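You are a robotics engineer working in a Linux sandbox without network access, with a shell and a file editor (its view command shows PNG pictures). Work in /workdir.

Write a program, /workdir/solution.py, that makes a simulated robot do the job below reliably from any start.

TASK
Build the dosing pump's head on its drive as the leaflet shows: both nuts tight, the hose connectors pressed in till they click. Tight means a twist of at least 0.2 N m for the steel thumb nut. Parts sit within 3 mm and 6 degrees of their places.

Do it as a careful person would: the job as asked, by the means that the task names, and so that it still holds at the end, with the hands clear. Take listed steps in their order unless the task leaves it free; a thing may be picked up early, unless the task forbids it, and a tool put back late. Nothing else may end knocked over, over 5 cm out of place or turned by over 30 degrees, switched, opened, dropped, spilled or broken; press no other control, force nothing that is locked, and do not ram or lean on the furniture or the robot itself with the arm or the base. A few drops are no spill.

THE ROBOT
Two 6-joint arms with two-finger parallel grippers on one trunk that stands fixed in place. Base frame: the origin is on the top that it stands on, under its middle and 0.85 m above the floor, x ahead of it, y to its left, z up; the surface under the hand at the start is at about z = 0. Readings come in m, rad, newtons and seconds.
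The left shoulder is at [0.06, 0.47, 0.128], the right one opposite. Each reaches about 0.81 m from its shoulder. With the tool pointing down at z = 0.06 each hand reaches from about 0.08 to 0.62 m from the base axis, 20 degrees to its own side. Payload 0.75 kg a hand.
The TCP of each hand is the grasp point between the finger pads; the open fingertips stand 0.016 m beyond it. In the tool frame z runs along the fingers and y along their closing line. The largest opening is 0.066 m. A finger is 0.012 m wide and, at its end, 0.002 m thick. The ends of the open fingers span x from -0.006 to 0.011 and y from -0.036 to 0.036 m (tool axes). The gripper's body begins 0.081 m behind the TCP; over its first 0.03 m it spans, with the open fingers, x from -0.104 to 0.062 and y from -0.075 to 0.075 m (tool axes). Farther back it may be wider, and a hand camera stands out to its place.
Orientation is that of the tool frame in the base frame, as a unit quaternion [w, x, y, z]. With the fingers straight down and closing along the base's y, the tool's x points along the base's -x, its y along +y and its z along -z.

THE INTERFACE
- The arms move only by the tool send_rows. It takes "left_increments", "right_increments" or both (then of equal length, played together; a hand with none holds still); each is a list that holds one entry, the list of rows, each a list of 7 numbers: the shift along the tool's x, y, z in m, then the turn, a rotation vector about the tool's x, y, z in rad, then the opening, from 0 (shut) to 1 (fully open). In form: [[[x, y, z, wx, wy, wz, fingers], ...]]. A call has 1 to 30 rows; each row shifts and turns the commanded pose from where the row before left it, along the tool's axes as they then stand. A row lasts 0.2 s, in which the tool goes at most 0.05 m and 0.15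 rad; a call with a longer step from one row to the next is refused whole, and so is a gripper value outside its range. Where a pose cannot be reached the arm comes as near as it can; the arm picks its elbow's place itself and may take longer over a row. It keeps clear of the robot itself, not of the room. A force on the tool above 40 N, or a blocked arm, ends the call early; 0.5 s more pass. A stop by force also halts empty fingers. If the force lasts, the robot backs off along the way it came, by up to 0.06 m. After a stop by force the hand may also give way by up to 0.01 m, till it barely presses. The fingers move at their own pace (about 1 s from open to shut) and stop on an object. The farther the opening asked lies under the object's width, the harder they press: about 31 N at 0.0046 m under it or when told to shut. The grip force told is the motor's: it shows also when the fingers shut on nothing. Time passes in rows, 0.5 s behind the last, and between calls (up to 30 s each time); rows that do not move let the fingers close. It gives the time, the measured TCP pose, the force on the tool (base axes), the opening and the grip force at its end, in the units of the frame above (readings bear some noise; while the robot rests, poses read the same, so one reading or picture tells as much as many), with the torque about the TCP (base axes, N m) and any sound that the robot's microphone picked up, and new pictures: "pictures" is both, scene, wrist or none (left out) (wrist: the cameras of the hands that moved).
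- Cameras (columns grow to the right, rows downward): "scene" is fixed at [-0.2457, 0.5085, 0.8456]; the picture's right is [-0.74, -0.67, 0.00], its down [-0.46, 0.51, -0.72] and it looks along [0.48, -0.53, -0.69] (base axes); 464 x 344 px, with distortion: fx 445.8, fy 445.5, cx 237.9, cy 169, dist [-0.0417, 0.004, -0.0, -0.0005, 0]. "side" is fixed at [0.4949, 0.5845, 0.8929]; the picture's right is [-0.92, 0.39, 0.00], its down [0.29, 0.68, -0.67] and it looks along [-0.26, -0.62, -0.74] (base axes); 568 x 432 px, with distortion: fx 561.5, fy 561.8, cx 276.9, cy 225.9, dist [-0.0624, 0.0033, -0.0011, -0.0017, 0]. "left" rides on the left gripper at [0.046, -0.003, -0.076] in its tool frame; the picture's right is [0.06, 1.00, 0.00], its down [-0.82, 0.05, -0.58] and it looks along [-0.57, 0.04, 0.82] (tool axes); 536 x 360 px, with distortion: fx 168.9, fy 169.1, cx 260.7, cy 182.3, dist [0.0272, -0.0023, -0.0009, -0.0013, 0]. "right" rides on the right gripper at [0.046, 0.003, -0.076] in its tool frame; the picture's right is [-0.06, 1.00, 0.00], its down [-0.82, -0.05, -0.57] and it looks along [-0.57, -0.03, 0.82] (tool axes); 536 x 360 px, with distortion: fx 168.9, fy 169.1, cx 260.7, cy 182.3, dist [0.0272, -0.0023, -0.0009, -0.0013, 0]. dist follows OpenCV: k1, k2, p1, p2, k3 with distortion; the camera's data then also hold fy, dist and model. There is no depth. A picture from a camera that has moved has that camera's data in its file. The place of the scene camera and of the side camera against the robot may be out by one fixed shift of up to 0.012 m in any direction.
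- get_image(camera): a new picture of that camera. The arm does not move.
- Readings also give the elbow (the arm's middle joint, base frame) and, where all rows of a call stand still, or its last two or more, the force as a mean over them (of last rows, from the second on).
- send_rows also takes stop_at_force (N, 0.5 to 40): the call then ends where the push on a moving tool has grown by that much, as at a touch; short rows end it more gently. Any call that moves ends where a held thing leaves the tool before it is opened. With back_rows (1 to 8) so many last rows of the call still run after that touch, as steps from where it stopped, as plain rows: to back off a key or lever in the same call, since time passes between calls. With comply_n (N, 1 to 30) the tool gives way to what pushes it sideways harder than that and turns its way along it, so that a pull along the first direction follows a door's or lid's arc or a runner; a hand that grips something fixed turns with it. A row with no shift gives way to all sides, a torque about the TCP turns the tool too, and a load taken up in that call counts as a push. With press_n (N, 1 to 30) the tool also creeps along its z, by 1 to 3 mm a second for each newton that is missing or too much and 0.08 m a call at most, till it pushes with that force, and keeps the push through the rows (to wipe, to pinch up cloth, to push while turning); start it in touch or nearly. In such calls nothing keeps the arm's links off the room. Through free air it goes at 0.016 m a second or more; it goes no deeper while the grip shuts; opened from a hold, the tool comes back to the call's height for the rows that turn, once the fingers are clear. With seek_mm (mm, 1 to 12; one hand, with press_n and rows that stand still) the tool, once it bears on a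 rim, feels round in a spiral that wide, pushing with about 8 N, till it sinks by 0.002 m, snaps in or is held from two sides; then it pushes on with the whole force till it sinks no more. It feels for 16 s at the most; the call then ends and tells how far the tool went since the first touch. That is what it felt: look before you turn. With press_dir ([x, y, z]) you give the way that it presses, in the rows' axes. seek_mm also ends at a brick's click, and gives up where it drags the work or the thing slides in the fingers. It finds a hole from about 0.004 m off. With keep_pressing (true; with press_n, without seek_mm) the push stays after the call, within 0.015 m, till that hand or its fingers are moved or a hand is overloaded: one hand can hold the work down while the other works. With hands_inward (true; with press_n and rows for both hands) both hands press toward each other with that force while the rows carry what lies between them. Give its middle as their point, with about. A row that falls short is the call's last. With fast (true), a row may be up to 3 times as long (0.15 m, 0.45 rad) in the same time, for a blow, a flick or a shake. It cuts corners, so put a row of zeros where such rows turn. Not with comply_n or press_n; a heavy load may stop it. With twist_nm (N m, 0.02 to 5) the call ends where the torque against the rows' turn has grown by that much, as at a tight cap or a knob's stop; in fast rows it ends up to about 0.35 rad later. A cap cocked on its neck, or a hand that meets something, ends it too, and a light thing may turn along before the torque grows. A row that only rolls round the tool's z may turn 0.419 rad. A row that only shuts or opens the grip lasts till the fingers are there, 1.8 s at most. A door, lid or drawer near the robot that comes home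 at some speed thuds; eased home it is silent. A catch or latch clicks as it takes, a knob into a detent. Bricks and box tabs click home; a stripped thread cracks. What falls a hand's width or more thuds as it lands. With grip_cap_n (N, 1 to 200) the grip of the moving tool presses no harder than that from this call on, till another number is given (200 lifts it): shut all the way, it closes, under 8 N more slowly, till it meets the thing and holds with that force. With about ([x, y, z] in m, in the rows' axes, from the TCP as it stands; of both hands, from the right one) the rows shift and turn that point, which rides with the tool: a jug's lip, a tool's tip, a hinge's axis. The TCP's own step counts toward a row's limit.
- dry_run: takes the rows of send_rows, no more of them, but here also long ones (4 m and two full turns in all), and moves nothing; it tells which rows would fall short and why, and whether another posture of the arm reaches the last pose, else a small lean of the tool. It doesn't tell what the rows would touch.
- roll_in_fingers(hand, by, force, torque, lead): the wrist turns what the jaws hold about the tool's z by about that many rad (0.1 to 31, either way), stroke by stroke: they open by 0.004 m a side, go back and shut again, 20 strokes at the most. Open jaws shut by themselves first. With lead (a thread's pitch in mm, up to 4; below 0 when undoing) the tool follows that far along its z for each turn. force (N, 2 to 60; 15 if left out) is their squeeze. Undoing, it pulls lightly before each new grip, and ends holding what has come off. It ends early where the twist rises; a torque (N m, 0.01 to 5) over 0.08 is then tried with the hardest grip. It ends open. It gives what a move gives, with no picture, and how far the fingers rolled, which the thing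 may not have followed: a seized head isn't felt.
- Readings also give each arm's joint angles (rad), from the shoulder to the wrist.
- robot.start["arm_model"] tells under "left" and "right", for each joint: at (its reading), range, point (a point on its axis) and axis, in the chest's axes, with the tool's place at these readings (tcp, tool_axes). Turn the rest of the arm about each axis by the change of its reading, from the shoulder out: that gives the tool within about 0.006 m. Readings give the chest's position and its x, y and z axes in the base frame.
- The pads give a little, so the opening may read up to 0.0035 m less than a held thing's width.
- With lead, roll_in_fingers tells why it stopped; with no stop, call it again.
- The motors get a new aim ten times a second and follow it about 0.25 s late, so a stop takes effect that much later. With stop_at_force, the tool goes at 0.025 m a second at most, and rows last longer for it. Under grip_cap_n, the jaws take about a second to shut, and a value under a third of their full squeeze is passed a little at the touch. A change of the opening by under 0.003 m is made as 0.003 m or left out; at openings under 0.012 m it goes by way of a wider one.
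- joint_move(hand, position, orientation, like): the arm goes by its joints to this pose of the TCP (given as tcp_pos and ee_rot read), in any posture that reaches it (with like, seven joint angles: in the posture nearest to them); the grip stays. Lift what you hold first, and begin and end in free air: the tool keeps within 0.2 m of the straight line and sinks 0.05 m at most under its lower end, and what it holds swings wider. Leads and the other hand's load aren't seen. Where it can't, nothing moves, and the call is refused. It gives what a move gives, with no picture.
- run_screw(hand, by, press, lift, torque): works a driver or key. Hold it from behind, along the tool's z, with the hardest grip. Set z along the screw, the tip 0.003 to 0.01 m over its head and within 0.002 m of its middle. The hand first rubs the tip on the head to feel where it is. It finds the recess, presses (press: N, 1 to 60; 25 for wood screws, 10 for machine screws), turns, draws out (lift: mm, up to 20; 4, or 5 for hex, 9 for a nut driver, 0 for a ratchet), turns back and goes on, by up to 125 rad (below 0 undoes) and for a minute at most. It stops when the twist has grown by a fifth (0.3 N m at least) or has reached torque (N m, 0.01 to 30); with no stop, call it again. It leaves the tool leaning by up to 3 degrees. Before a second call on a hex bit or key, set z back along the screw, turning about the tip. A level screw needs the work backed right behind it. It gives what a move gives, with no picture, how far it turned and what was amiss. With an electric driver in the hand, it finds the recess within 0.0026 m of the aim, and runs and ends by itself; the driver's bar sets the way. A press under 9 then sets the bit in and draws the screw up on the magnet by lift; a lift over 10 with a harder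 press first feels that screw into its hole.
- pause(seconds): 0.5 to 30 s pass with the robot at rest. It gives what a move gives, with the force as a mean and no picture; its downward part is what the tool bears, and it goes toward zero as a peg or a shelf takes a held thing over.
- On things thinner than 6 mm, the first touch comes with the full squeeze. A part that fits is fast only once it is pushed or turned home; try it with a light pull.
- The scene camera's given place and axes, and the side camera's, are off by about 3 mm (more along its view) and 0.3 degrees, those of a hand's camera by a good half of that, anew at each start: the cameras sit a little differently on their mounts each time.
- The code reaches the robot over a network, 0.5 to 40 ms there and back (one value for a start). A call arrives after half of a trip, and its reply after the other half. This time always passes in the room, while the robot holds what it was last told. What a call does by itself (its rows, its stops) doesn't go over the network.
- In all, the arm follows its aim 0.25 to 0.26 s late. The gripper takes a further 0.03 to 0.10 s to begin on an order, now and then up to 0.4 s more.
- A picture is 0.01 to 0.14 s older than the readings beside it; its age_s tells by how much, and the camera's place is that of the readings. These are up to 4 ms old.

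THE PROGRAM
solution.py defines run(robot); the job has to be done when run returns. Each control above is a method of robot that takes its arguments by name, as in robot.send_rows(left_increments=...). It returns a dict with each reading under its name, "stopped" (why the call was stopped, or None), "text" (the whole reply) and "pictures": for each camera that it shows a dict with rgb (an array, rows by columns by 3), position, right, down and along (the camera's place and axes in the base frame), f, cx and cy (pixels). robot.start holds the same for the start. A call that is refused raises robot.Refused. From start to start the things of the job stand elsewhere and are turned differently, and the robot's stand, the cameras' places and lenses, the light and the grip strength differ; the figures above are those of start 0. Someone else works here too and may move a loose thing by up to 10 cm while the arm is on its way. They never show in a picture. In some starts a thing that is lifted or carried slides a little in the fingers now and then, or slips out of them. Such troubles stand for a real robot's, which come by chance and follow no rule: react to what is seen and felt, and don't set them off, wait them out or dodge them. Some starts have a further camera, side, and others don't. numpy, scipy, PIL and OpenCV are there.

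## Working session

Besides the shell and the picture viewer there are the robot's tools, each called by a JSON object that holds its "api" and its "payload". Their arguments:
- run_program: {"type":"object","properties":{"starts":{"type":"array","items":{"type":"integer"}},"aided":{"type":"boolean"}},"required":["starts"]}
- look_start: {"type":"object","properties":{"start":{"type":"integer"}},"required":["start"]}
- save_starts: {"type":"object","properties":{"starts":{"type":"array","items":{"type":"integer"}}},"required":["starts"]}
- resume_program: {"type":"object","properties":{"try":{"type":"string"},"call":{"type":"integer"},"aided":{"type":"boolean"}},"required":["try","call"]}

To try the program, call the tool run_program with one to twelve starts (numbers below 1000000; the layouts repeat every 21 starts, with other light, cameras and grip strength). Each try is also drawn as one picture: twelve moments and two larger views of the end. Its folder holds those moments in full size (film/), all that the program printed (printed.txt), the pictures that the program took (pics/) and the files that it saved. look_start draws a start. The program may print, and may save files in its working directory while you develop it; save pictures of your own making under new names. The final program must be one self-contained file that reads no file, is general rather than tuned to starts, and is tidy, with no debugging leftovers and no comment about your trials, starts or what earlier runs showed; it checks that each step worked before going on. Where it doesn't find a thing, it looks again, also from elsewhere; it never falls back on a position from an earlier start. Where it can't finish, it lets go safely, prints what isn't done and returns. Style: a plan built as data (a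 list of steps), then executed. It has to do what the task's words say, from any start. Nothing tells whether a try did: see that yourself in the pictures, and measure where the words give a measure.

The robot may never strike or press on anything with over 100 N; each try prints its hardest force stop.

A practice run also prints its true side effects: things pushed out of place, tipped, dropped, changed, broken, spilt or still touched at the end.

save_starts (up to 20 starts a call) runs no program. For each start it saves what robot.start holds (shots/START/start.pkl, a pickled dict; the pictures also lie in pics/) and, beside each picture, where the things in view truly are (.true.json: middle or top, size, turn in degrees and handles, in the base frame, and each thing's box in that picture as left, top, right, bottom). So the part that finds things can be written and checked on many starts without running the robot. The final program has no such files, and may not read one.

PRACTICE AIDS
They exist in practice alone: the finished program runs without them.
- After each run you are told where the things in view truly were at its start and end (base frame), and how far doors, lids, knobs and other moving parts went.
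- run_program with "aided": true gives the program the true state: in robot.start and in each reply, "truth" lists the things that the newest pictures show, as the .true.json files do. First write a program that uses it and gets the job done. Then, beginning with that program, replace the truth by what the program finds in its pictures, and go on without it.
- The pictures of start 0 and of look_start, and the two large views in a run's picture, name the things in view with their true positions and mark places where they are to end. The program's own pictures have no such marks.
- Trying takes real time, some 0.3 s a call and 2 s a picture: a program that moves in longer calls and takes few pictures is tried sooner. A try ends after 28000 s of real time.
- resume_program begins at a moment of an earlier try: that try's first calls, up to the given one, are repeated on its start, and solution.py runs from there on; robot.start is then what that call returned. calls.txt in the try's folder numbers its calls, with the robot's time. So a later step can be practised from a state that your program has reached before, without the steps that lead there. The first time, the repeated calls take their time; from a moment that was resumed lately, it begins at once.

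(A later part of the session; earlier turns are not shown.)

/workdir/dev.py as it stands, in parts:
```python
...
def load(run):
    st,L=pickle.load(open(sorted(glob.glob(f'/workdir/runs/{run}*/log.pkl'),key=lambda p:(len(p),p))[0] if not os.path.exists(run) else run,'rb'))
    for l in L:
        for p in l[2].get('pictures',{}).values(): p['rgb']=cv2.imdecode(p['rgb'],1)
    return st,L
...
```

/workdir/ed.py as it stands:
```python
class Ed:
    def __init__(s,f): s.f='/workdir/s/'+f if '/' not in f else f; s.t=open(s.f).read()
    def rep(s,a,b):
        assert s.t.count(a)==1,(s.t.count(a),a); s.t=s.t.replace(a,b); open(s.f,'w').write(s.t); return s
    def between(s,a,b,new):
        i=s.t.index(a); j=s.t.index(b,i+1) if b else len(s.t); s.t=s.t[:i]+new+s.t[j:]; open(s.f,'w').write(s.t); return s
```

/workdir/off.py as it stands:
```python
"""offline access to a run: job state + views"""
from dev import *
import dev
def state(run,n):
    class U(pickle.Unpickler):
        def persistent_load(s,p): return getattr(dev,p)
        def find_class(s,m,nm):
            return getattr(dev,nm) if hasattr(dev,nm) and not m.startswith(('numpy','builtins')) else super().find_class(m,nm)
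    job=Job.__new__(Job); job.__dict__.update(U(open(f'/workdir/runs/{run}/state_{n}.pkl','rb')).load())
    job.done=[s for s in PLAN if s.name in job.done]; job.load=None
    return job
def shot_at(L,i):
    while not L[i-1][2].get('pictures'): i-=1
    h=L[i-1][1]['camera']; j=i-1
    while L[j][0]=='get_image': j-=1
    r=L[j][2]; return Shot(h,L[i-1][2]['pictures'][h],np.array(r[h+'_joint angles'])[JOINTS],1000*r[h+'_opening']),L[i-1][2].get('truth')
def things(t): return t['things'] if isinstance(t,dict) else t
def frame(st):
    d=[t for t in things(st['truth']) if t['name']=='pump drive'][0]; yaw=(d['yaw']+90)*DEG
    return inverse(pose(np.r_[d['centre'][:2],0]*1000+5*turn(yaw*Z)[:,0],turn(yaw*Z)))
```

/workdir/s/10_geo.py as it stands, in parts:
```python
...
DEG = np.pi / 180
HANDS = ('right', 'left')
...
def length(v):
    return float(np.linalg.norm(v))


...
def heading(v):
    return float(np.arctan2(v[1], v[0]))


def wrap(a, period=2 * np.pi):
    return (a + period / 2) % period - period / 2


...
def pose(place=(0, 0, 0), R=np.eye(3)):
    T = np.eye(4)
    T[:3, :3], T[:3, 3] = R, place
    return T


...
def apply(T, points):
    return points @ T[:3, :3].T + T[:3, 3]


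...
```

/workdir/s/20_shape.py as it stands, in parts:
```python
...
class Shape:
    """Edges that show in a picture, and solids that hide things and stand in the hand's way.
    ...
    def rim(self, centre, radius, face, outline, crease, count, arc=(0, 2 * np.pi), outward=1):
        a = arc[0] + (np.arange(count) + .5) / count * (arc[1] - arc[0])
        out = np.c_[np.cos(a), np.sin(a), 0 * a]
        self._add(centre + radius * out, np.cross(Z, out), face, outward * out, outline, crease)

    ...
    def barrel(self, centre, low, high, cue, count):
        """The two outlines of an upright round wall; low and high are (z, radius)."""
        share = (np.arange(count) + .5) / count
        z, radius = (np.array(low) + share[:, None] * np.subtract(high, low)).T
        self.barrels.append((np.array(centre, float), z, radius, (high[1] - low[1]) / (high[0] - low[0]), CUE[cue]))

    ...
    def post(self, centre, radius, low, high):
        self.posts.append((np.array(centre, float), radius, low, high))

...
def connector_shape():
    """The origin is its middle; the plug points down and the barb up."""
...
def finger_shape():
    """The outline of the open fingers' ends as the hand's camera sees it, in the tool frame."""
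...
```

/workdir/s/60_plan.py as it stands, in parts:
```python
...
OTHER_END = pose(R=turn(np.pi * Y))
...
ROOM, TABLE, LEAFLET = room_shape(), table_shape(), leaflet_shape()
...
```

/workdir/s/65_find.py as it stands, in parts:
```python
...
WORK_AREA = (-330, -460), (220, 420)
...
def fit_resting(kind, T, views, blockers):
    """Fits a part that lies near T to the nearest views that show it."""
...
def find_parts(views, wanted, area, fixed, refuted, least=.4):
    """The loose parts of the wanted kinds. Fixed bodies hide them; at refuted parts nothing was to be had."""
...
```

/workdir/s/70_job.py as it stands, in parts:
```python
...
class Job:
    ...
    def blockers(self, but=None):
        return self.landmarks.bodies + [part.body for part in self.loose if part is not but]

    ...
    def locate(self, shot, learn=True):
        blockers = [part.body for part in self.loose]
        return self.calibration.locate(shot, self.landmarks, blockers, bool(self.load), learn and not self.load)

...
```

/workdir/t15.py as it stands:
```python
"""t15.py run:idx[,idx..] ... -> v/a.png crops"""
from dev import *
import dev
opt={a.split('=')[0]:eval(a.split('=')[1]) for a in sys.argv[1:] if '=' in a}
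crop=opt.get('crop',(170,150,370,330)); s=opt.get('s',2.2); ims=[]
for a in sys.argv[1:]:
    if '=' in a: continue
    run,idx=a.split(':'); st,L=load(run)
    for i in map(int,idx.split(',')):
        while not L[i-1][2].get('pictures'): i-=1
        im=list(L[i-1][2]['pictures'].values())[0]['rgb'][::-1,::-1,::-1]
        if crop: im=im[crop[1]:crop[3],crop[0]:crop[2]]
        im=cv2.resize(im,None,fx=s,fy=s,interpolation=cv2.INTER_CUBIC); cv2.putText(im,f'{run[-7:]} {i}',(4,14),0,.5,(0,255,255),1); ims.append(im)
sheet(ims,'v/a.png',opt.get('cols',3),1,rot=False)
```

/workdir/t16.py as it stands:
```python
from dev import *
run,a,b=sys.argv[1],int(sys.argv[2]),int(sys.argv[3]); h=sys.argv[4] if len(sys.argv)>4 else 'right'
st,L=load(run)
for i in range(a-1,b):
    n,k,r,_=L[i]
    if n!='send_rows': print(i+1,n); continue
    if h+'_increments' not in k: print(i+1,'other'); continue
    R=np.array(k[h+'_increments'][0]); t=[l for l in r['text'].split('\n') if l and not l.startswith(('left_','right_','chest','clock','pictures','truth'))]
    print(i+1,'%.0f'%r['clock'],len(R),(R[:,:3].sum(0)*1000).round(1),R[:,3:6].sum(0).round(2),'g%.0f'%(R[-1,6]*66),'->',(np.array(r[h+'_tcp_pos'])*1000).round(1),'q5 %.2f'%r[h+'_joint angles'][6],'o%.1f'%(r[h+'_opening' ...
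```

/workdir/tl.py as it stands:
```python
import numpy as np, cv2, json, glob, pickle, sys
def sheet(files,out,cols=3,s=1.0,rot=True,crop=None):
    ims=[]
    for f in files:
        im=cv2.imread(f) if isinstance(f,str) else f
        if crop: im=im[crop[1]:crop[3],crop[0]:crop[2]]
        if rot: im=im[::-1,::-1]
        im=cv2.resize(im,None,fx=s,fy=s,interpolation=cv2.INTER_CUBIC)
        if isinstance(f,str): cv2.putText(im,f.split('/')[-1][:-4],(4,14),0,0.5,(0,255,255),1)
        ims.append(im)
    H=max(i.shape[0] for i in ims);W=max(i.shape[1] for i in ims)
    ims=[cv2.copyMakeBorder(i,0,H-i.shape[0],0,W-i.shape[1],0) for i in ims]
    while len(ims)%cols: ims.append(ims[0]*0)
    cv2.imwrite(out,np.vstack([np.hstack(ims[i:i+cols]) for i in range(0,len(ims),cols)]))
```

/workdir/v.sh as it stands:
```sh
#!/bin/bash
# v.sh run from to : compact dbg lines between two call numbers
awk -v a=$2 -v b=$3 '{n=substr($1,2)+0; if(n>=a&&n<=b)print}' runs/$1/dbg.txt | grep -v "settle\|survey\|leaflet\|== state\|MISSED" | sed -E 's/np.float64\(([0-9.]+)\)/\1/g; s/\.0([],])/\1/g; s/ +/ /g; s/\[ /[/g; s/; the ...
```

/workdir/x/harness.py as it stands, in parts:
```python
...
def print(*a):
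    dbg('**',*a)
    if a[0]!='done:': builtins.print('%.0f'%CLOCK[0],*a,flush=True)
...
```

```bash
cd /workdir; ./v.sh 025_start22 441 760 190 | grep -v "centre\|found\|drive" | head -120
```

```text
[442 567] stroke 3 2.84 24.5 [0.04, 0.03, 0.05] [-0.7, -2.5, 0.4] 
[450 579] stroke 4 2.85 24.5 [0.34, -0.06, 0.08] [-0.3, 0.9, -3.8] 
[460 592] stroke 5 2.85 24.5 [-0.24, 0.2, 0.06] [-0.4, -0.4, 3.8] 
[472 606] !! stopped in row 15 (right hand): the torque grew by the amount asked
[472 606] stroke 6 2.25 24.5 [-0.18, 0.18, -0.17] [1.7, 2.4, 2.2] stopped in row 15 (right hand): the torque grew by the amount asked
[481 617] wring 0.0 0.18 0.18 0.17 0.26 0.24 0.25 0.3 0.31 0.32 2.58 0.06
[485 621] on seat nut 0.86/55@122.9 [0.2 48.8 122.9] 0.03
[485 621] ** done: nut 2 tight
[485 621] == route connector 1 pressed in [-58.7 -356.8 7. ] [('right', 6.9, [-95, -235, 28], 45), ('right', 4.2, [-52, -46, 117], 0)]
[487 634] refit 0.89 0.80/54 [-0.2 -0.9 -0. ] [0.3 -0.1 0.1]
[489 636] refit 0.82 0.78/55 [-0.1 -0.2 -0.1] [0.3 -0.1 -0.2]
[489 636] grip miss [-2.8 -4.4 -0.1] [-0.3 0.3 -0.7]  TRUE-est [2.3 2.8 0.1] tilt 91/89
[491 637] refit 0.99 0.79/55 [-0.1 -0. -0.1] [0.4 -0.1 0. ]
[491 637] grip miss [-1. -1. 0.6] [0.4 0. 0. ]  TRUE-est [2.4 2.8 0.2] tilt 91/89
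[492 638] gripped 12.0 33.3
[494 639] load 1.0 fit 0.84/36 [-0. -0.3 0. ] [-0.1 -0.2 0.2] slid 0.83 [-0. -0.3 0.1] 0 at [-58.7 -358.2 36.4] TRUE-est [3.1 3.2 -0.4] tilt 91/89
[496 644] load 0.81 h0.78/57 fit 0.71/36 [0. -0.2 -0.1] [0.1 0.4 -0.2] slid 0.78 [0.5 -0.2 -1.5] 0 at [-95. -236.6 49.9] TRUE-est [2.1 1.3 0.1] tilt 2/0
[498 646] load 0.78 h0.81/56 fit 0.67/36 [-0.1 -0.2 -0.1] [0.2 0.3 -0.3] slid 0.73 [0.4 -0.2 -1.3] 0 at [-94.7 -237.3 43.9] TRUE-est [1.9 2.1 -0.9] tilt 2/0
[500 647] load 0.76 h0.82/53 fit 0.63/36 [0. -0.1 -0.1] [0.2 0.3 -0.3] slid 0.69 [0.4 -0.2 -1.2] 0 at [-95.8 -236.5 40.5] TRUE-est [2. 2.3 -0.5] tilt 2/0
[502 648] load 0.73 h0.78/58 fit 0.67/36 [-0. -0.2 -0.1] [0.2 -0.2 -0.3] slid 0.73 [0.5 -0.2 -1.6] -2 at [-93. -234. 42.7] TRUE-est [2. 1.9 -0.7] tilt 2/1
[504 650] load 0.7 h0.79/42 fit 0.65/23 [-0.1 -0.1 -0.1] [0.1 -0.1 -0.2] slid 0.74 [0.4 -0.2 -1.6] -5 at [-95.2 -235.1 30.3] TRUE-est [2.3 1.9 -0.3] tilt 2/0
[504 650] tap (0, 0) sunk 6.99 off [-0.1 -1.1] [0.7, -2.3, 4.3]
[506 651] load 0.7 h0.70/41 fit 0.79/24 [-0.1 -0.1 -0. ] [-0.2 -0. 0.3] slid 0.80 [0. -0.1 -0.4] -2 at [-95. -234.9 29.8] TRUE-est [2.1 2.7 -0.8] tilt 6/1
[508 652] load 0.67 h0.71/41 fit 0.76/24 [-0.1 -0.1 -0.1] [-0.2 0.1 0.3] slid 0.78 [0.2 -0.1 -0.7] 0 at [-94.7 -234.9 29.7] TRUE-est [1.7 3.7 -0.7] tilt 6/0
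[510 654] load 0.68 h0.73/39 fit 0.49/15 [-0.1 -0.1 -0. ] [-0.1 -0.1 0.1] slid 0.77 [-0.8 -0.3 -0.5] 9 at [-94.6 -234.7 27.3] TRUE-est [1.7 1.5 0.7] tilt 1/1
[514 657] refit 0.65 0.81/34 [-0.1 -0.3 -0. ] [0. 0.1 -0. ]
[514 657] == route connector 1 pressed in [-94.4 -234.9 28. ] [('right', 4.2, [-52, -46, 117], 0)]
[516 662] refit 0.87 0.66/42 [-0.7 0. -0.1] [-179.9 1.3 -0.1]
[516 662] == route connector 1 pressed in [57.8 -332.5 6.9] [('right', 4.5, [-10, -135, 15], 0), ('right', 6.9, [-95, -279, 28], 45), ('right', 4.2, [-52, -46, 117], 0)]
[518 675] refit 0.3 0.70/56 [0.6 1.2 -0. ] [-0.1 -0.1 0.3]
[520 677] refit 0.28 0.69/54 [-0.2 -0.2 -0.1] [-0.1 -0.1 0.1]
[520 677] grip miss [-0.2 -0.3 1.2] [-0. -0.1 0.1]  TRUE-est [2.4 0.7 0.2] tilt 91/90
[521 678] gripped 12.2 33.3
[523 679] load 0.37 fit 0.74/32 [-0.4 -0.3 -0.1] [-0. 0.6 -0.7] slid 0.74 [-0.2 -0.3 -0.6] 2 at [58.2 -330.6 36.4] TRUE-est [2.4 0.7 -0.4] tilt 91/91
[526 686] load 0.84 fit 0.69/32 [-0.5 -0.3 -0. ] [-0. 0.9 -0.2] slid 0.72 [0.5 -0.4 -2.6] 6 at [-11.3 -135.2 29.2] TRUE-est [2. 1. -0.2] tilt 91/91
[528 688] load 0.76 fit 0.59/32 [-0.4 -0.3 -0. ] [-0. 0.5 -0.2] slid 0.71 [0.4 -0.3 -3. ] 7 at [-8.7 -134.3 19.4] TRUE-est [1.4 1.1 -0.4] tilt 90/90
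[530 689] load 0.81 fit 0.69/32 [0.1 -0. -0. ] [-0. 0.1 -0. ] slid 0.70 [0.2 -0. -0.9] 2 at [-10.2 -135. 18.9] TRUE-est [1.9 -0.2 -2.9] tilt 84/90
[532 690] load 0.74 fit 0.70/32 [0. -0. -0.1] [0. 0.2 0.1] slid 0.73 [0.4 -0. -1.3] 2 at [-9.9 -134.9 18.5] TRUE-est [1.6 -0.3 -3.5] tilt 84/90
[534 691] load 0.72 fit 0.72/32 [-0.1 -0. -0.1] [0. 0.3 0.1] slid 0.74 [0.6 -0. -1.7] 3 at [-9.9 -134.4 18.6] TRUE-est [1.6 -0.8 -3.6] tilt 84/90
[536 693] load 0.67 fit 0.67/32 [0.1 -0. -0. ] [0. 0.1 0.1] slid 0.71 [0.2 -0. -1. ] 3 at [-9.3 -133.8 18.4] TRUE-est [2. -0.4 -3.4] tilt 84/90
[538 694] load 0.8 fit 0.68/32 [-0.3 -0.1 -0. ] [0. 1.2 0.5] slid 0.71 [0.4 -0.1 -1.8] 5 at [-8.6 -134.5 16.8] TRUE-est [1.3 0.4 -1.8] tilt 90/92
[538 694] ** setback: the connector sticks on its way down
[572 738] on seat connector 0.00/42@117.0 0.00/53@122.0 0.00/50@127.0 [-52. -46. 117.] 0.0
[572 738] == route connector 1 pressed in [53.8 335. 6.9] [('left', 4, [-10, 245, 15], 15), ('right', 6.4, [-95, -279, 28], 48), ('right', 4.2, [-52, -46, 117], 0)]
[575 773] refit 0.03 0.19/45 [1.8 1.2 0. ] [-90.9 -155.3 -0. ]
[575 773] ** setback: the connector is not where it was
[604 804] on seat connector 0.00/69@117.0 0.00/86@122.0 0.00/88@127.0 [-52. -46. 122.] 0.0
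[604 804] == route connector 1 pressed in [60.7 -334.2 7.1] [('right', 4.4, [-10, -135, 15], 0), ('right', 6.7, [-95, -279, 28], 45), ('right', 4.2, [-52, -46, 117], 0)]
[606 838] refit 0.92 0.71/55 [2.9 0.8 -0. ] [-0.2 -0.1 0.2]
[608 840] refit 0.95 0.66/54 [-0.3 -0.1 -0.1] [-0.3 -0.2 -0.1]
[608 840] grip miss [-1.9 -0.3 -0.6] [-0.6 -0.2 -0.3]  TRUE-est [0.3 1.8 -0. ] tilt 91/91
[610 841] refit 1.0 0.68/55 [-0.2 -0. -0.1] [-0.6 -0.4 0.5]
[610 841] grip miss [0.4 -1.2 1. ] [-0.8 -0.3 0.6]  TRUE-est [0.5 1.8 0.1] tilt 91/91
[611 842] gripped 12.5 32.8
[613 844] load 0.86 fit 0.73/35 [-0.1 0.1 -0. ] [0. 0.4 0.5] slid 0.73 [0.2 0.2 -1. ] 2 at [63.2 -332.5 36.5] TRUE-est [-0.7 1.7 0.5] tilt 91/92
[616 852] load 0.81 fit 0.78/33 [-0. 0.1 -0.1] [0. 0.5 0.2] slid 0.78 [0.9 0.1 -2.5] 4 at [-13.7 -135. 27.4] TRUE-est [1.4 -0.3 0.6] tilt 91/91
[618 853] load 0.86 fit 0.71/34 [0. 0. -0.1] [0. 0.3 0.2] slid 0.77 [1. 0.1 -2.9] 5 at [-8.7 -134.7 20.8] TRUE-est [1.3 0.5 0.2] tilt 90/90
[620 854] load 0.87 fit 0.73/34 [-0.1 0. -0.1] [0. 0.5 0.2] slid 0.77 [0.9 0.1 -3. ] 5 at [-9.6 -133.3 17.9] TRUE-est [1.3 -1.9 0.1] tilt 90/90
[622 855] load 0.88 fit 0.73/34 [-0.1 0. -0. ] [0. 0.6 0.2] slid 0.77 [0.8 0.1 -2.6] 5 at [-11.8 -135.9 18. ] TRUE-est [1.6 -2.4 0. ] tilt 89/90
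[624 856] load 0.86 fit 0.71/34 [-0.1 0. -0.1] [0. 0.6 0.2] slid 0.76 [0.9 0.1 -2.8] 5 at [-9. -134.6 15.5] TRUE-est [0.8 -1.6 0.5] tilt 89/90
[628 860] refit 0.34 0.75/56 [1.3 -0.3 0. ] [0.4 -0. -0.1]
[628 860] == route connector 1 pressed in [-7.7 -134.9 14.9] [('right', 6.7, [-95, -279, 28], 45), ('right', 4.2, [-52, -46, 117], 0)]
[630 868] refit 0.83 0.83/44 [-1.4 -0.6 0.1] [0.6 -0. -0. ]
[632 870] refit 0.81 0.75/41 [0.3 -0.2 -0. ] [0.2 0. -0.1]
[632 870] grip miss [-1.5 -0.2 -1.1] [0.2 0.3 -0. ]  TRUE-est [0.5 -0.4 -0. ] tilt 91/91
[634 871] refit 0.8 0.81/39 [0.1 -0.2 -0. ] [0.2 -0. 0.2]
[634 871] grip miss [0.6 -1.3 -0. ] [-0.1 -0.5 0. ]  TRUE-est [0.4 -0.2 0. ] tilt 91/91
[635 872] gripped 12.5 33.4
[637 873] load 0.79 fit 0.69/23 [-0.6 0.2 -0.2] [0.1 -0.5 0.2] slid 0.69 [-0.7 0.2 -0.1] -1 at [-9. -136.3 44.7] TRUE-est [0.8 0.1 -0.7] tilt 92/92
[639 879] load 0.9 h0.99/8 fit 0.37/22 [-0.6 0. -0.1] [0.1 -0.4 0.1] slid 0.39 [-0.7 -0. 0. ] -1 at [-95. -279.7 51.1] TRUE-est [0.7 0.4 -2.1] tilt 1/1
[641 880] load 0.66 h0.93/4 fit 0.35/22 [-0.5 0. -0.1] [0. -0.3 0.1] slid 0.36 [-0.7 0. 0.2] -1 at [-94.9 -279.6 43.2] TRUE-est [0.6 0.3 -1.2] tilt 1/0
[643 882] load 0.85 h0.66/5 fit 0.31/22 [-0.5 0. -0.1] [0.1 -0.1 0.2] slid 0.33 [-0.8 -0. 0.3] -1 at [-94.2 -279. 31. ] TRUE-est [0.9 -0.3 -2. ] tilt 1/0
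[643 882] tap (0, 0) sunk 7.02 off [0.8 0.4] [2.1, 1.9, 4.8]
[645 883] load 0.87 h0.82/5 fit 0.28/21 [-0.5 0. -0.1] [0.1 0.1 0.1] slid 0.29 [-0.9 0.1 0.5] -1 at [-94.5 -279.2 29.3] TRUE-est [1.2 1. -1.3] tilt 1/0
[645 883] ** setback: the connector does not lie in the fingers as it should
[678 923] on seat connector 0.00/35@117.0 0.00/43@122.0 0.00/43@127.0 [-52. -46. 117.] 0.0
[678 923] == route connector 1 pressed in [-9.7 -136.8 14.9] [('right', 6.7, [-95, -279, 28], 45), ('right', 4.2, [-52, -46, 117], 0)]
[680 958] refit 0.9 0.83/44 [0.6 0.6 0.2] [0.7 0. 0.5]
[682 959] refit 0.79 0.73/42 [0.2 -0.1 0.1] [0.4 0. -0.4]
[682 959] grip miss [-1.3 -1. -1.6] [0.4 0.2 -0.3]  TRUE-est [0.6 0.1 -0.2] tilt 91/91
[684 960] refit 0.82 0.76/41 [0. -0.1 0. ] [-0. 0. -0.]
[684 960] grip miss [1. -0.2 -0.2] [0.1 -0. -0.1]  TRUE-est [0.6 0.2 -0.2] tilt 91/91
[685 962] gripped 12.2 32.8
[687 963] load 0.83 fit 0.67/22 [-0.2 -0. -0.1] [-0.1 -0.2 -0.2] slid 0.68 [-0.3 -0. 0. ] 0 at [-8.5 -136.1 44.2] TRUE-est [0.2 -0.1 -0.2] tilt 91/91
[689 968] load 0.82 h0.80/5 fit 0.38/22 [-0.2 -0.1 -0. ] [0. -0.1 0.1] slid 0.39 [-0.3 -0.1 0.2] 0 at [-95.1 -278.5 51. ] TRUE-est [0.8 0.2 -2. ] tilt 1/1
[691 970] load 0.74 h0.00/0 fit 0.33/22 [-0.2 -0.1 -0.1] [-0. -0.2 -0.1] slid 0.34 [-0.3 -0.1 0.1] 0 at [-95.6 -278.8 41.2] TRUE-est [0.2 0.5 -1.2] tilt 1/0
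[693 971] load 0.81 h0.00/0 fit 0.32/22 [-0.2 -0.1 -0. ] [0. -0. 0.] slid 0.33 [-0.4 -0.1 0.3] 0 at [-94.5 -278.9 42.5] TRUE-est [1.1 0.6 -1.5] tilt 1/0
[695 972] load 0.92 h0.00/0 fit 0.36/22 [-0.1 -0. -0. ] [0. 0. 0.1] slid 0.37 [-0.2 -0.1 0.2] 0 at [-94.4 -279.5 30.7] TRUE-est [1.1 1.3 -1.7] tilt 1/0
[695 972] tap (0, 0) sunk 7.29 off [0.6 -0.1] [3.7, 3.6, 4.1]
[697 973] load 0.88 h0.00/6 fit 0.35/22 [-0.1 -0. -0. ] [-0. -0.1 -0. ] slid 0.35 [-0.2 -0. 0.1] 0 at [-94.1 -279.5 29.3] TRUE-est [0.8 0.2 -1.3] tilt 1/0
[701 977] refit 0.54 0.65/35 [0.5 -0.4 -0.1] [-0. 0. -0.]
[701 977] == route connector 1 pressed in [-93.7 -279.9 27.9] [('right', 4.2, [-52, -46, 117], 0)]
[703 981] refit 0.46 0.65/43 [0. 0.8 -0. ] [-129.3 125.2 -0.1]
[703 981] == route connector 1 pressed in [-93.7 -279.1 27.9] [('right', 6.9, [-10, -190, 15], 45), ('right', 7.1, [-95, -235, 28], 45), ('right', 4.2, [-52, -46, 117], 0)]
[705 992] refit 0.47 0.69/34 [-0.1 -0.8 -0. ] [-162.3 76.6 -0.5]
[705 992] == route connector 1 pressed in [-93.8 -279.9 27.8] [('right', 4.2, [-52, -46, 117], 0)]
[707 996] refit 0.54 0.68/37 [0.9 1.2 0. ] [-0. -0. -0.]
[709 997] refit 0.4 0.66/35 [-0.4 0.5 -0.1] [-0.1 -0.1 -0. ]
[709 997] grip miss [0.2 -0.3 -0.5] [-0.3 -0.1 0. ]  TRUE-est [-0.1 -0.1 0.2] tilt 0/1
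[710 998] gripped 12.2 32.8
[712 1000] load 0.84 fit 0.71/24 [-0.3 0. -0.1] [-0.1 1.2 0. ] slid 0.81 [0.4 0.2 0.2] -6 at [-95.9 -277.5 58. ] TRUE-est [1.5 0.2 1. ] tilt 1/0
[714 1002] load 0.79 h0.74/88 fit 0.71/23 [0.2 0. 0. ] [0.3 0.5 0.1] slid 0.89 [-0.8 -0.1 0.8] 9 at [-53.6 -46.4 137.8] TRUE-est [0.2 -0.4 1.2] tilt 0/6
[716 1004] load 0.79 h0.75/86 fit 0.88/23 [0.1 -0. 0. ] [-0.4 0.4 0. ] slid 0.89 [-0.1 -0. 0.4] 1 at [-51.6 -46.4 130.3] TRUE-est [-0.8 -0.2 1.7] tilt 3/1
[718 1005] load 0.82 h0.74/76 fit 0.85/21 [-0.2 -0. -0. ] [-0. 0.1 0. ] slid 0.86 [-0.3 0. 0.2] 0 at [-52.1 -45.8 122.9] TRUE-est [-1.3 -0.9 2.1] tilt 3/1
[718 1005] tap (0, 0) sunk 4.11 off [-0.1 0.2] [-0.4, -2.1, 8]
[720 1007] load 0.8 h0.74/75 fit 0.86/21 [-0.2 -0. -0. ] [-0. 0. 0.] slid 0.87 [-0.4 -0. 0.4] 0 at [-52.1 -46. 122.4] TRUE-est [-1.3 -0.7 1.6] tilt 3/0
[720 1007] press 6 [0.2, 0.5, 0.8]
[722 1009] load 0.83 h0.74/75 fit 0.83/21 [-0.2 -0. -0.1] [-0.1 0.2 0. ] slid 0.84 [-0.3 -0. 0.1] 0 at [-52. -46. 121.4] TRUE-est [-1.4 -0.7 1.6] tilt 3/0
[722 1009] press 12 [0.6, 2.7, 6.1]
[724 1010] load 0.81 h0.74/76 fit 0.81/21 [-0.2 -0. -0.1] [-0.1 0.1 0. ] slid 0.80 [0. -0. -0.7] 0 at [-52. -46. 119.8] TRUE-est [-1.4 -0.8 2.2] tilt 3/0
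[724 1010] press 17 [2.8, 5.6, 13.3]
[726 1012] load 0.81 h0.74/74 fit 0.81/21 [-0.2 -0. -0.1] [-0.1 0.2 0. ] slid 0.82 [-0.7 0.1 1.3] 1 at [-52. -46. 119.] TRUE-est [-1.4 0.3 2. ] tilt 3/0
[726 1012] press 21 [1.1, 4.1, 16.4]
[727 1014] !! heard: snap
[728 1014] load 0.84 h0.77/73 fit 0.74/16 [-0.2 0. -0.1] [-0.2 0.1 0. ] slid 0.85 [0.5 0.1 -0.1] 3 at [-51.9 -45.8 115.1] TRUE-est [-1.5 0.1 1.9] tilt 3/0
[728 1014] press 24 heard: snap [3.3, 7.8, 16.3]
[732 1017] on seat connector 0.72/34@115.4 0.53/43@120.2 0.25/42@126.7 [-52.4 -46.1 115.4] 0.1
[732 1017] ** done: connector 1 pressed in
[732 1017] == route connector 2 pressed in [109.4 -183.1 6.9] [('right', 9.8, [-10, -135, 15], 30), ('right', 6.9, [-95, -279, 28], 45), ('right', 4.2, [-52, 46, 117], 0)]
[734 1028] refit 0.85 0.23/41 [0.9 2.2 -0. ] [-0. -0.1 -0.1]
```

```bash
cd /workdir; grep -n "!!\|setback" runs/025_start*/dbg.txt runs/023_start*/dbg.txt | sed -E 's/runs\///; s/\/dbg.txt:[0-9]+//' | cut -c1-190 | grep -v "torque grew"
```

```text
025_start22:[112 126] ** setback: the roller does not sit in its place
025_start22:[165 208] ** setback: the roller does not sit in its place
025_start22:[538 694] ** setback: the connector sticks on its way down
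025_start22:[575 773] ** setback: the connector is not where it was
025_start22:[645 883] ** setback: the connector does not lie in the fingers as it should
025_start22:[727 1014]    !! heard: snap
025_start22:[734 1028] ** setback: the connector is not where it was
025_start22:[764 1065] ** setback: no connector was found that a hand can bring to its seat
025_start22:[792 1124] ** setback: no connector was found that a hand can bring to its seat
025_start22:[820 1184] ** setback: no connector was found that a hand can bring to its seat
025_start22:[848 1243] ** setback: no connector was found that a hand can bring to its seat
025_start22:[876 1302] ** setback: no connector was found that a hand can bring to its seat
025_start22:[904 1362] ** setback: no connector was found that a hand can bring to its seat
025_start22:[932 1421] ** setback: no connector was found that a hand can bring to its seat
025_start29:[361 408]    !! stops so far: 1 | stopped in row 6 (right hand): the arm was blocked (hand on something outside); the commanded pose is now the measured one
025_start29:[361 408] ** setback: the right arm was stopped (stopped in row 6 (right hand): the arm was blocked (hand on something outside); the commanded pose is now the measured one)
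025_start29:[397 484] ** setback: the nut is not on its stud
025_start29:[433 556] ** setback: the fingers did not close on the nut
025_start29:[511 658] ** setback: the nut does not sit in its place
025_start29:[543 724] ** setback: the nut is not where it was
025_start29:[585 802] ** setback: the fingers did not close on the nut
025_start29:[617 870] ** setback: the nut is not where it was
025_start29:[649 939] ** setback: the nut is not where it was
025_start29:[681 1005] ** setback: the nut is not where it was
025_start29:[713 1074] ** setback: the nut is not where it was
025_start29:[748 1160] ** setback: the nut is not where it was
025_start29:[780 1231] ** setback: the nut is not where it was
025_start34:[81 100] ** setback: the roller does not sit in its place
025_start34:[136 178] ** setback: the roller sticks on its way down
025_start34:[198 268] ** setback: the roller does not sit in its place
025_start34:[280 377] ** setback: the roller does not sit in its place
025_start34:[477 637] ** setback: the nut is not where it was
025_start34:[630 852]    !! stopped in row 4 (right hand): the held thing left the tool; the commanded pose is now the measured one
025_start34:[630 852] ** setback: the right arm was stopped (stopped in row 4 (right hand): the held thing left the tool; the commanded pose is now the measured one)
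025_start34:[762 1114] ** setback: the connector could not be brought to its seat
025_start34:[795 1181] ** setback: the connector is not where it was
025_start34:[850 1289] ** setback: the connector does not lie in the fingers as it should
025_start34:[893 1370]    !! stopped in row 10 (right hand): the held thing left the tool; the commanded pose is now the measured one
025_start34:[893 1370] ** setback: the right arm was stopped (stopped in row 10 (right hand): the held thing left the tool; the commanded pose is now the measured one)
025_start34:[955 1477] ** setback: the connector does not lie in the fingers as it should
025_start34:[1005 1596] ** setback: the connector does not lie in the fingers as it should
025_start34:[1051 1707] ** setback: the connector does not lie in the fingers as it should
025_start39:[77 99] ** setback: the roller does not sit in its place
025_start39:[128 170] ** setback: the roller sticks on its way down
025_start39:[480 568]    !! stopped in row 5 (right hand): the held thing left the tool; the commanded pose is now the measured one
025_start39:[480 568] ** setback: the right arm was stopped (stopped in row 5 (right hand): the held thing left the tool; the commanded pose is now the measured one)
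025_start39:[520 646]    !! stops so far: 1, the hardest at 46 N | stopped in row 1 (right hand): the force on the tool passed its limit at 46 N (the readings are from after the 
025_start39:[520 646] ** setback: the right arm was stopped (stopped in row 1 (right hand): the force on the tool passed its limit at 46 N (the readings are from after the stop); the command
025_start39:[561 724]    !! stops so far: 2, the hardest at 46 N | stopped in row 1 (right hand): the force on the tool passed its limit at 45 N (the readings are from after the 
025_start39:[561 724] ** setback: the right arm was stopped (stopped in row 1 (right hand): the force on the tool passed its limit at 45 N (the readings are from after the stop); the command
025_start39:[603 804] ** setback: the nut is not on its stud
025_start39:[783 987] ** setback: the nut does not go onto its seat
025_start39:[929 1129] ** setback: the nut does not go onto its seat
025_start39:[1077 1274] ** setback: the nut does not go onto its seat
025_start39:[1213 1411] ** setback: the nut does not go onto its seat
025_start39:[1363 1557] ** setback: the nut does not go onto its seat
025_start39:[1490 1689]    !! stops so far: 3, the hardest at 46 N | stopped in row 5 (right hand): the force on the tool passed its limit at 46 N (the readings are from after the 
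025_start39:[1490 1689] ** setback: the right arm was stopped (stopped in row 5 (right hand): the force on the tool passed its limit at 46 N (the readings are from after the stop); the comma
025_start39:[1628 1826] ** setback: the nut does not go onto its seat
023_start1:[45 64]    !! stops so far: 1, the hardest at 43 N | stopped in row 4 (right hand): the force on the tool passed its limit at 43 N (the readings are from after the 
023_start1:[45 64] ** setback: the right arm was stopped (stopped in row 4 (right hand): the force on the tool passed its limit at 43 N (the readings are from after the stop); the commanded 
023_start1:[76 101] ** setback: no rotor was found that a hand can bring to its seat
023_start1:[121 174] ** setback: the rotor does not lie in the fingers as it should
023_start1:[165 237] ** setback: there is no clear way for the hand
023_start1:[216 304]    !! stops so far: 2, the hardest at 43 N | stopped in row 4 (right hand): the arm was blocked (hand on something outside); the commanded pose is now the m
023_start1:[216 304] ** setback: the right arm was stopped (stopped in row 4 (right hand): the arm was blocked (hand on something outside); the commanded pose is now the measured one)
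023_start1:[260 364] ** setback: there is no clear way for the hand
023_start1:[291 399] ** setback: no rotor was found that a hand can bring to its seat
023_start1:[317 438] ** setback: no rotor was found that a hand can bring to its seat
023_start1:[343 477] ** setback: no rotor was found that a hand can bring to its seat
023_start1:[369 516] ** setback: no rotor was found that a hand can bring to its seat
023_start1:[415 584] ** setback: the right arm was stopped (out of reach)
023_start1:[448 638] ** setback: the rotor is not where it was
023_start1:[476 669] ** setback: no rotor was found that a hand can bring to its seat
```

```bash
cd /workdir; ./v.sh 025_start34 610 632 200 | grep -v "found\|drive"; python3 t16.py 025_start34 622 632; ./v.sh 025_start34 878 894 200 | grep -v "found\|drive"; python3 t16.py 025_start34 886 894; python3 t15.py 025_start34:624,626,629,887,889,892
```

```text
[610 826] centre 0.66 h0.71/200 [0.6 0.1 -0.9]
[612 831] stroke 7 2.84 24.1 [0, 0.13, 0.07] [1.2, 2.4, -2.1] 
[618 838] centre 0.68 h0.70/177 [2.7 -1.8 0.7]
[620 839] centre 0.69 h0.71/198 [-1.3 1. -1.2]
[622 840] centre 0.68 h0.71/199 [1. -0.1 -2. ]
[624 844] !! stopped in row 13 (right hand): the torque grew by the amount asked
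[624 844] stroke 8 1.35 22.4 [0.17, -0.15, -0.2] [-2, 2.2, 3] stopped in row 13 (right hand): the torque grew by the amount asked
[630 852] !! stopped in row 4 (right hand): the held thing left the tool
[630 852] ** setback: the right arm was stopped (stopped in row 4 (right hand): the held thing left the tool
622 get_image
623 841 1 [0. 0. 0.] [0. 0. 0.] g0 -> [333.6 -45.5 134.4] q5 -2.84 o24.4 F [10.7, 17.3, 1.5] T [-0.36, 0.09, 0.0] right joints allow a turn about the tool's z of: [5.76, -0.1
624 844 17 [0. 0. 0.] [0.   0.   5.69] g0 -> [325.5 -42.9 134.2] q5 1.35 o22.4 F [-2.0, 2.2, 3.0] T [0.17, -0.15, -0.2] right joints allow a turn about the tool's z of: [1.745, -4.
625 846 5 [0. 0. 0.] [0.   0.   0.09] g0 -> [324.8 -42.1 134.2] q5 1.41 o21.8 F [-4.7, -2.1, -0.1] T [-0.17, 0.03, -0.1] right joints allow a turn about the tool's z of: [1.571, -4.
626 847 4 [0. 0. 0.] [0.   0.   0.06] g0 -> [324.2 -41.5 134.2] q5 1.47 o21.1 F [-0.8, 3.3, 0.4] T [-0.17, 0.14, -0.03] right joints allow a turn about the tool's z of: [1.571, -4.
627 848 4 [0. 0. 0.] [0.   0.   0.06] g0 -> [324.1 -40.7 134.3] q5 1.52 o20.5 F [-1.2, 2.4, 0.0] T [-0.17, 0.1, 0.0] right joints allow a turn about the tool's z of: [1.396, -4.
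628 850 4 [0. 0. 0.] [0.   0.   0.05] g0 -> [324.2 -39.9 134.2] q5 1.57 o20.5 F [-4.0, -1.5, 0.4] T [0.09, 0.11, 0.14] right joints allow a turn about the tool's z of: [1.396, -4.
629 851 4 [0. 0. 0.] [0.   0.   0.05] g0 -> [323.7 -39.4 134. ] q5 1.61 o20.1 F [-2.0, 0.0, 0.0] T [-0.03, -0.04, 0.13] right joints allow a turn about the tool's z of: [1.396, -4.
630 852 4 [0. 0. 0.] [0.   0.   0.04] g0 -> [317.1 -35.5 135.1] q5 1.67 o0.0 F [1.6, 3.7, 1.3] T [-0.19, 0.04, -0.01] right joints allow a turn about the tool's z of: [1.396, -4.
631 854 1 [0. 0. 0.] [0. 0. 0.] g20 -> [316.7 -35.4 135.1] q5 1.67 o20.1 F [3.2, 4.3, 1.7] T [-0.22, 0.04, 0.0] right joints allow a turn about the tool's z of: [1.396, -4.
632 856 5 [  0.9   0.7 -52.4] [-0.02  0.    0.  ] g20 -> [317.6 -33.9 185.5] q5 1.67 o20.1 F [-5.8, -8.9, -5.7] T [0.17, -0.17, -0.01] right joints allow a turn about the tool's z of: [1.396, -4.
[883 1328] on seat connector 0.00/44@117.0 0.00/57@122.0 0.00/56@127.0 [-52. -46. 117.] 0.0
[883 1328] == route connector 1 pressed in [-12.8 -185.5 15.1] [('right', 6.7, [-95, -279, 28], 45), ('right', 4.1, [-52, -46, 117], 0)]
[885 1362] refit 0.67 0.82/43 [-1.9 -1.3 -0.2] [0. -0.1 -0.1]
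[887 1364] refit 0.47 0.60/39 [0.1 -0. -0.1] [-0. 0.1 -0.4]
[887 1364] grip miss [-1.2 -0.6 -1.3] [-0.2 0.3 -0.3]  TRUE-est [4.8 0.7 0.2] tilt 91/90
[889 1364] refit 0.5 0.64/39 [0.1 -0.2 -0.1] [-0. -0. -0.1]
[889 1364] grip miss [0.3 0. -0. ] [0.1 -0.1 -0.2]  TRUE-est [4.7 0.8 0.3] tilt 91/90
[890 1365] gripped 12.2 28.9
[892 1367] load 0.69 fit 0.43/21 [-0.1 -0.1 -0. ] [0. -0. 0.1] slid 0.45 [-0.3 -0.1 0.3] 0 at [-15.9 -187.1 42.9] TRUE-est [5.1 1. 0.1] tilt 91/90
[893 1370] !! stopped in row 10 (right hand): the held thing left the tool
[893 1370] ** setback: the right arm was stopped (stopped in row 10 (right hand): the held thing left the tool
886 1364 5 [-3.5  1.3 31.2] [-0.   -0.01  0.02] g23 -> [ 310.7 -280.2   30. ] q5 2.32 o22.4 F [-3.7, -5.1, 4.0] T [-0.1, -0.15, -0.14] right joints allow a turn about the tool's z of: [0.698, -5.
887 get_image
888 1364 2 [ 1.8 -0.1 -0.9] [ 0.01  0.   -0.01] g23 -> [ 309.6 -280.8   28.8] q5 2.31 o22.4 F [-1.6, -4.7, 2.4] T [0.08, 0.16, 0.18] right joints allow a turn about the tool's z of: [0.698, -5.
889 get_image
890 1365 1 [0. 0. 0.] [0. 0. 0.] g0 -> [ 309.4 -280.2   28.9] q5 2.30 o12.2 F [-1.6, -4.7, 0.9] T [0.09, 0.13, 0.15] right joints allow a turn about the tool's z of: [0.698, -5.
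891 1367 4 [-23.9  -1.4 -23.3] [-0.   -0.    0.01] g0 -> [ 307.8 -281.4   56.2] q5 2.09 o12.2 F [-1.0, -0.2, -6.5] T [0.16, 0.1, 0.19] right joints allow a turn about the tool's z of: [0.873, -5.
892 get_image
893 1370 22 [ 29.1 -77.2  28.1] [ 0.12  1.26 -1.21] g0 -> [ 300.5 -390.7   82.8] q5 0.99 o0.0 F [0.2, -0.2, -0.1] T [0.13, -0.05, 0.06] right joints allow a turn about the tool's z of: [1.92, -4.0
894 1371 1 [0. 0. 0.] [0. 0. 0.] g20 -> [ 300.7 -390.7   82.8] q5 0.99 o20.1 F [-0.1, 0.0, 0.2] T [-0.08, 0.12, -0.14] right joints allow a turn about the tool's z of: [1.92, -4.0
```

View /workdir/v/a.png

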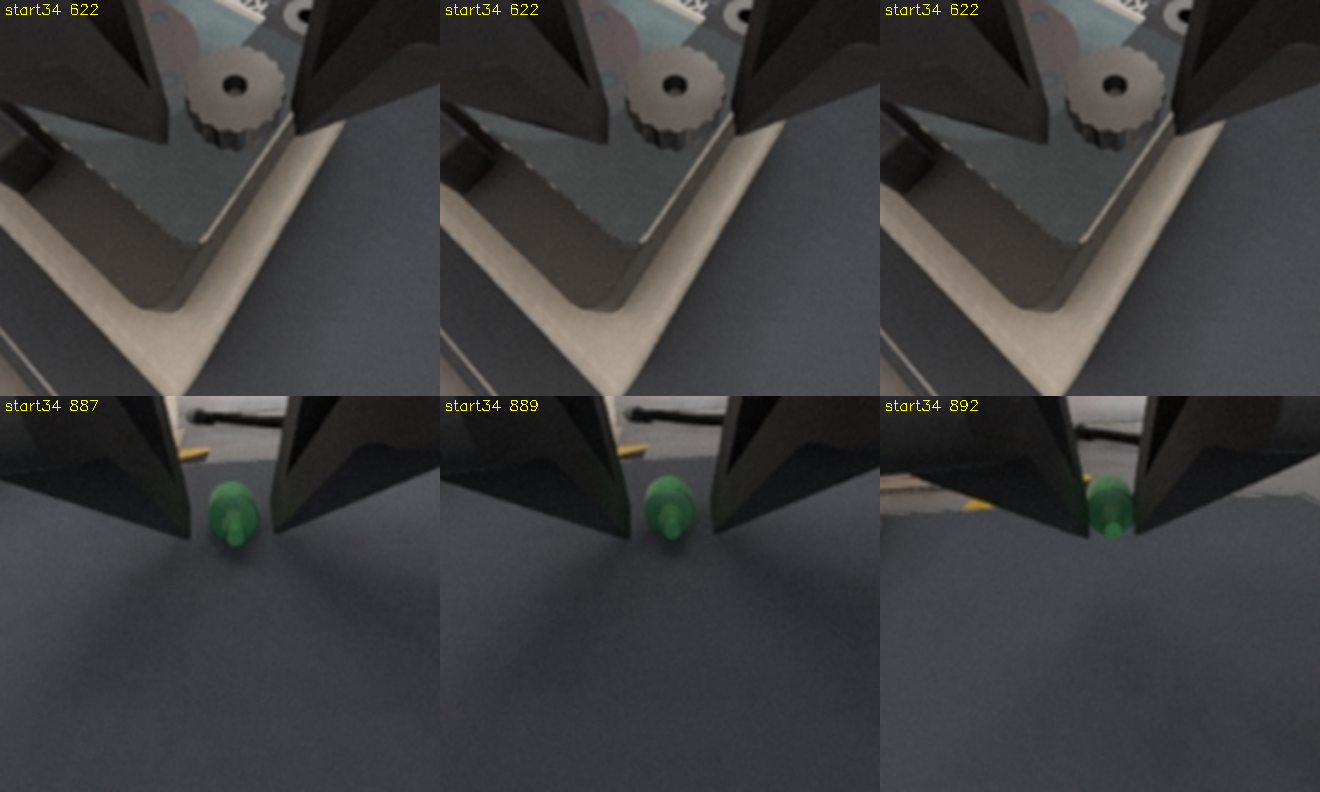

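```bash
cd /workdir; python3 - <<'E'
from ed import Ed
Ed('20_shape.py').between('def connector_shape():','def finger_shape():','''def connector_shape():
    """The origin is its middle; the plug points down and the barb up, and the collar lies between them."""
    s = Shape()
    s.rim((0, 0, -18.15), 2.45, -Z, 'green', None, 8)
    s.barrel((0, 0), (-16, 3.45), (-9.5, 3.45), 'green', 4)
    s.rim((0, 0, -8.3), 6.8, -Z, 'green', None, 20)
    s.barrel((0, 0), (-7, 6.8), (3, 6.8), 'green', 7)
    s.rim((0, 0, 4.4), 6.8, Z, 'green', None, 20)
    s.barrel((0, 0), (5, 2.25), (8, 2.25), 'green', 2)
    s.barrel((0, 0), (10, 3.5), (17, 2), 'green', 5)
    s.rim((0, 0, 18.15), 1.4, Z, 'green', None, 6)
    for radius, low, high in ((3.45, -17.5, -8), (6.8, -8.3, 4.4), (2.1, 4, 17.5), (2.7, 9.5, 12.5)):
        s.post((0, 0), radius, low, high)
    return s


''')
E
cat t13.py | head -50; python3 - <<'E'
import pickle
st,L=pickle.load(open('/workdir/runs/024_start22/log.pkl','rb'))
t=st['truth']; t=t['things'] if isinstance(t,dict) else t
for x in t:
    if 'conn' in x['name'] or 'nut' in x['name']: print(x)
E
```

```text
from dev import *
def replay(run,upto=27):
    st,L=load(run)
    cal=Calibration(st)
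    fit=find_station(L[0][2]['pictures']['scene']); cal.set_station(fit.T[:3,3],heading(fit.T[:3,0]))
    for h in HANDS: cal.check_mount(h,st['pictures'][h])
    shots=[];last=st
    for name,k,r,_ in L[1:upto]:
        if name=='get_image':
            h=k['camera']; shots.append(Shot(h,r['pictures'][h],np.array(last[h+'_joint angles'])[JOINTS],1000*last[h+'_opening']))
        else: last=r
    return cal,shots,st,L
if __name__=='__main__':
    cal,shots,st,L=replay(sys.argv[1]); ims=[]
    print(cal.values[:3], [ (t['centre'],t['yaw']) for t in st['truth']['things'] if t['name']=='pump drive'] if isinstance(st['truth'],dict) else '')
    for s in shots:
        T,_,_=cal.camera(s.hand,s.q)
        v=cal.locate(s,STATION,[],False,True); print(s.hand,round(v.score,2),twist_to(T,v.T)[:3],twist_to(T,v.T)[3:]/DEG)
        ims.append(overlay(v,STATION.bodies,1,label='%.2f'%v.score))
    sheet(ims,'v/a.png',3,1,rot=False)
{'name': 'steel thumb nut', 'centre': [0.174, 0.0, 0.016], 'size': [0.026, 0.026, 0.016], 'yaw': 125.0, 'tilt': 0, 'foot_top_z': [0.008, 0.024]}
{'name': 'hose connector', 'centre': [0.363, -0.402, 0.007], 'size': [0.014, 0.014, 0.036], 'yaw': -153.0, 'tilt': 91, 'foot_top_z': [-0.001, 0.015]}
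{'name': 'steel thumb nut', 'centre': [0.286, -0.373, 0.016], 'size': [0.026, 0.026, 0.016], 'yaw': -1.0, 'tilt': 0, 'foot_top_z': [0.008, 0.024]}
{'name': 'hose connector', 'centre': [0.245, -0.423, 0.007], 'size': [0.014, 0.014, 0.036], 'yaw': 67.0, 'tilt': 91, 'foot_top_z': [0.0, 0.014]}
```

```bash
cd /workdir; cat > t20.py <<'E'
from off import *
import dev
dev.dbg=lambda *a:None
def survey_views(run,n=0):
    job=state(run,n); st,L=load(run); idx=[i+1 for i in range(1,job.call) if L[i][0]=='get_image' and L[i][1]['camera'] in HANDS][-14:]
    job.loose=[]
    return job,st,L,[v for v in (job.locate(shot_at(L,i)[0],learn=False) for i in idx) if v.located]
if __name__=='__main__':
  for run in sys.argv[1:]:
    job,st,L,views=survey_views(run); F=frame(st)
    tr={tuple(t['centre']):t for l in L[:30] for t in things(l[2].get('truth',[])) if t['name']=='hose connector'}
    fixed=job.blockers()+[(LEAFLET,job.leaflet)]
    parts=find_parts(views,['connector']*3,WORK_AREA,fixed,[],least=.3); out=[]
    for p in parts:
        f=fit_resting('connector',p.T,views,fixed); g=fit_resting('connector',p.T@pose((0,0,-3.9))@OTHER_END,views,fixed)
        t=min(tr.values(),key=lambda t:length(apply(F,np.array(t['centre'])*1000)-p.place)); e=apply(F,np.array(t['centre'])*1000)-p.place
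        out.append('%.2f/%d flip %.2f e%s dyaw %.0f t%d'%(f.score,f.count,g.score,e.round().astype(int) if length(e)<15 else 'PHANTOM',wrap(heading(p.T[:3,2])-t['yaw']*DEG-heading(F[:3,0]))/DEG,t['tilt']))
    print(run[-2:],' | '.join(out))
E
(python3 t20.py 024_start{22,23,24,26,27,31} > /tmp/a.txt 2>&1 & python3 t20.py 024_start{32,35,36,38,39,41} > /tmp/b.txt 2>&1; wait); cat /tmp/a.txt /tmp/b.txt
```

```text
Traceback (most recent call last):
  File "/workdir/t20.py", line 10, in <module>
    job,st,L,views=survey_views(run); F=frame(st)
                   ~~~~~~~~~~~~^^^^^
  File "/workdir/t20.py", line 5, in survey_views
    job=state(run,n); st,L=load(run); idx=[i+1 for i in range(1,job.call) if L[i][0]=='get_image' and L[i][1]['camera'] in HANDS][-14:]
  File "/workdir/off.py", line 9, in state
    job=Job.__new__(Job); job.__dict__.update(U(open(f'/workdir/runs/{run}/state_{n}.pkl','rb')).load())
                                                ~~~~^^^^^^^^^^^^^^^^^^^^^^^^^^^^^^^^^^^^^^^^^^^
FileNotFoundError: [Errno 2] No such file or directory: '/workdir/runs/024_start22/state_0.pkl'
Traceback (most recent call last):
  File "/workdir/t20.py", line 10, in <module>
    job,st,L,views=survey_views(run); F=frame(st)
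                   ~~~~~~~~~~~~^^^^^
  File "/workdir/t20.py", line 5, in survey_views
    job=state(run,n); st,L=load(run); idx=[i+1 for i in range(1,job.call) if L[i][0]=='get_image' and L[i][1]['camera'] in HANDS][-14:]
  File "/workdir/off.py", line 9, in state
    job=Job.__new__(Job); job.__dict__.update(U(open(f'/workdir/runs/{run}/state_{n}.pkl','rb')).load())
                                                ~~~~^^^^^^^^^^^^^^^^^^^^^^^^^^^^^^^^^^^^^^^^^^^
FileNotFoundError: [Errno 2] No such file or directory: '/workdir/runs/024_start32/state_0.pkl'
```

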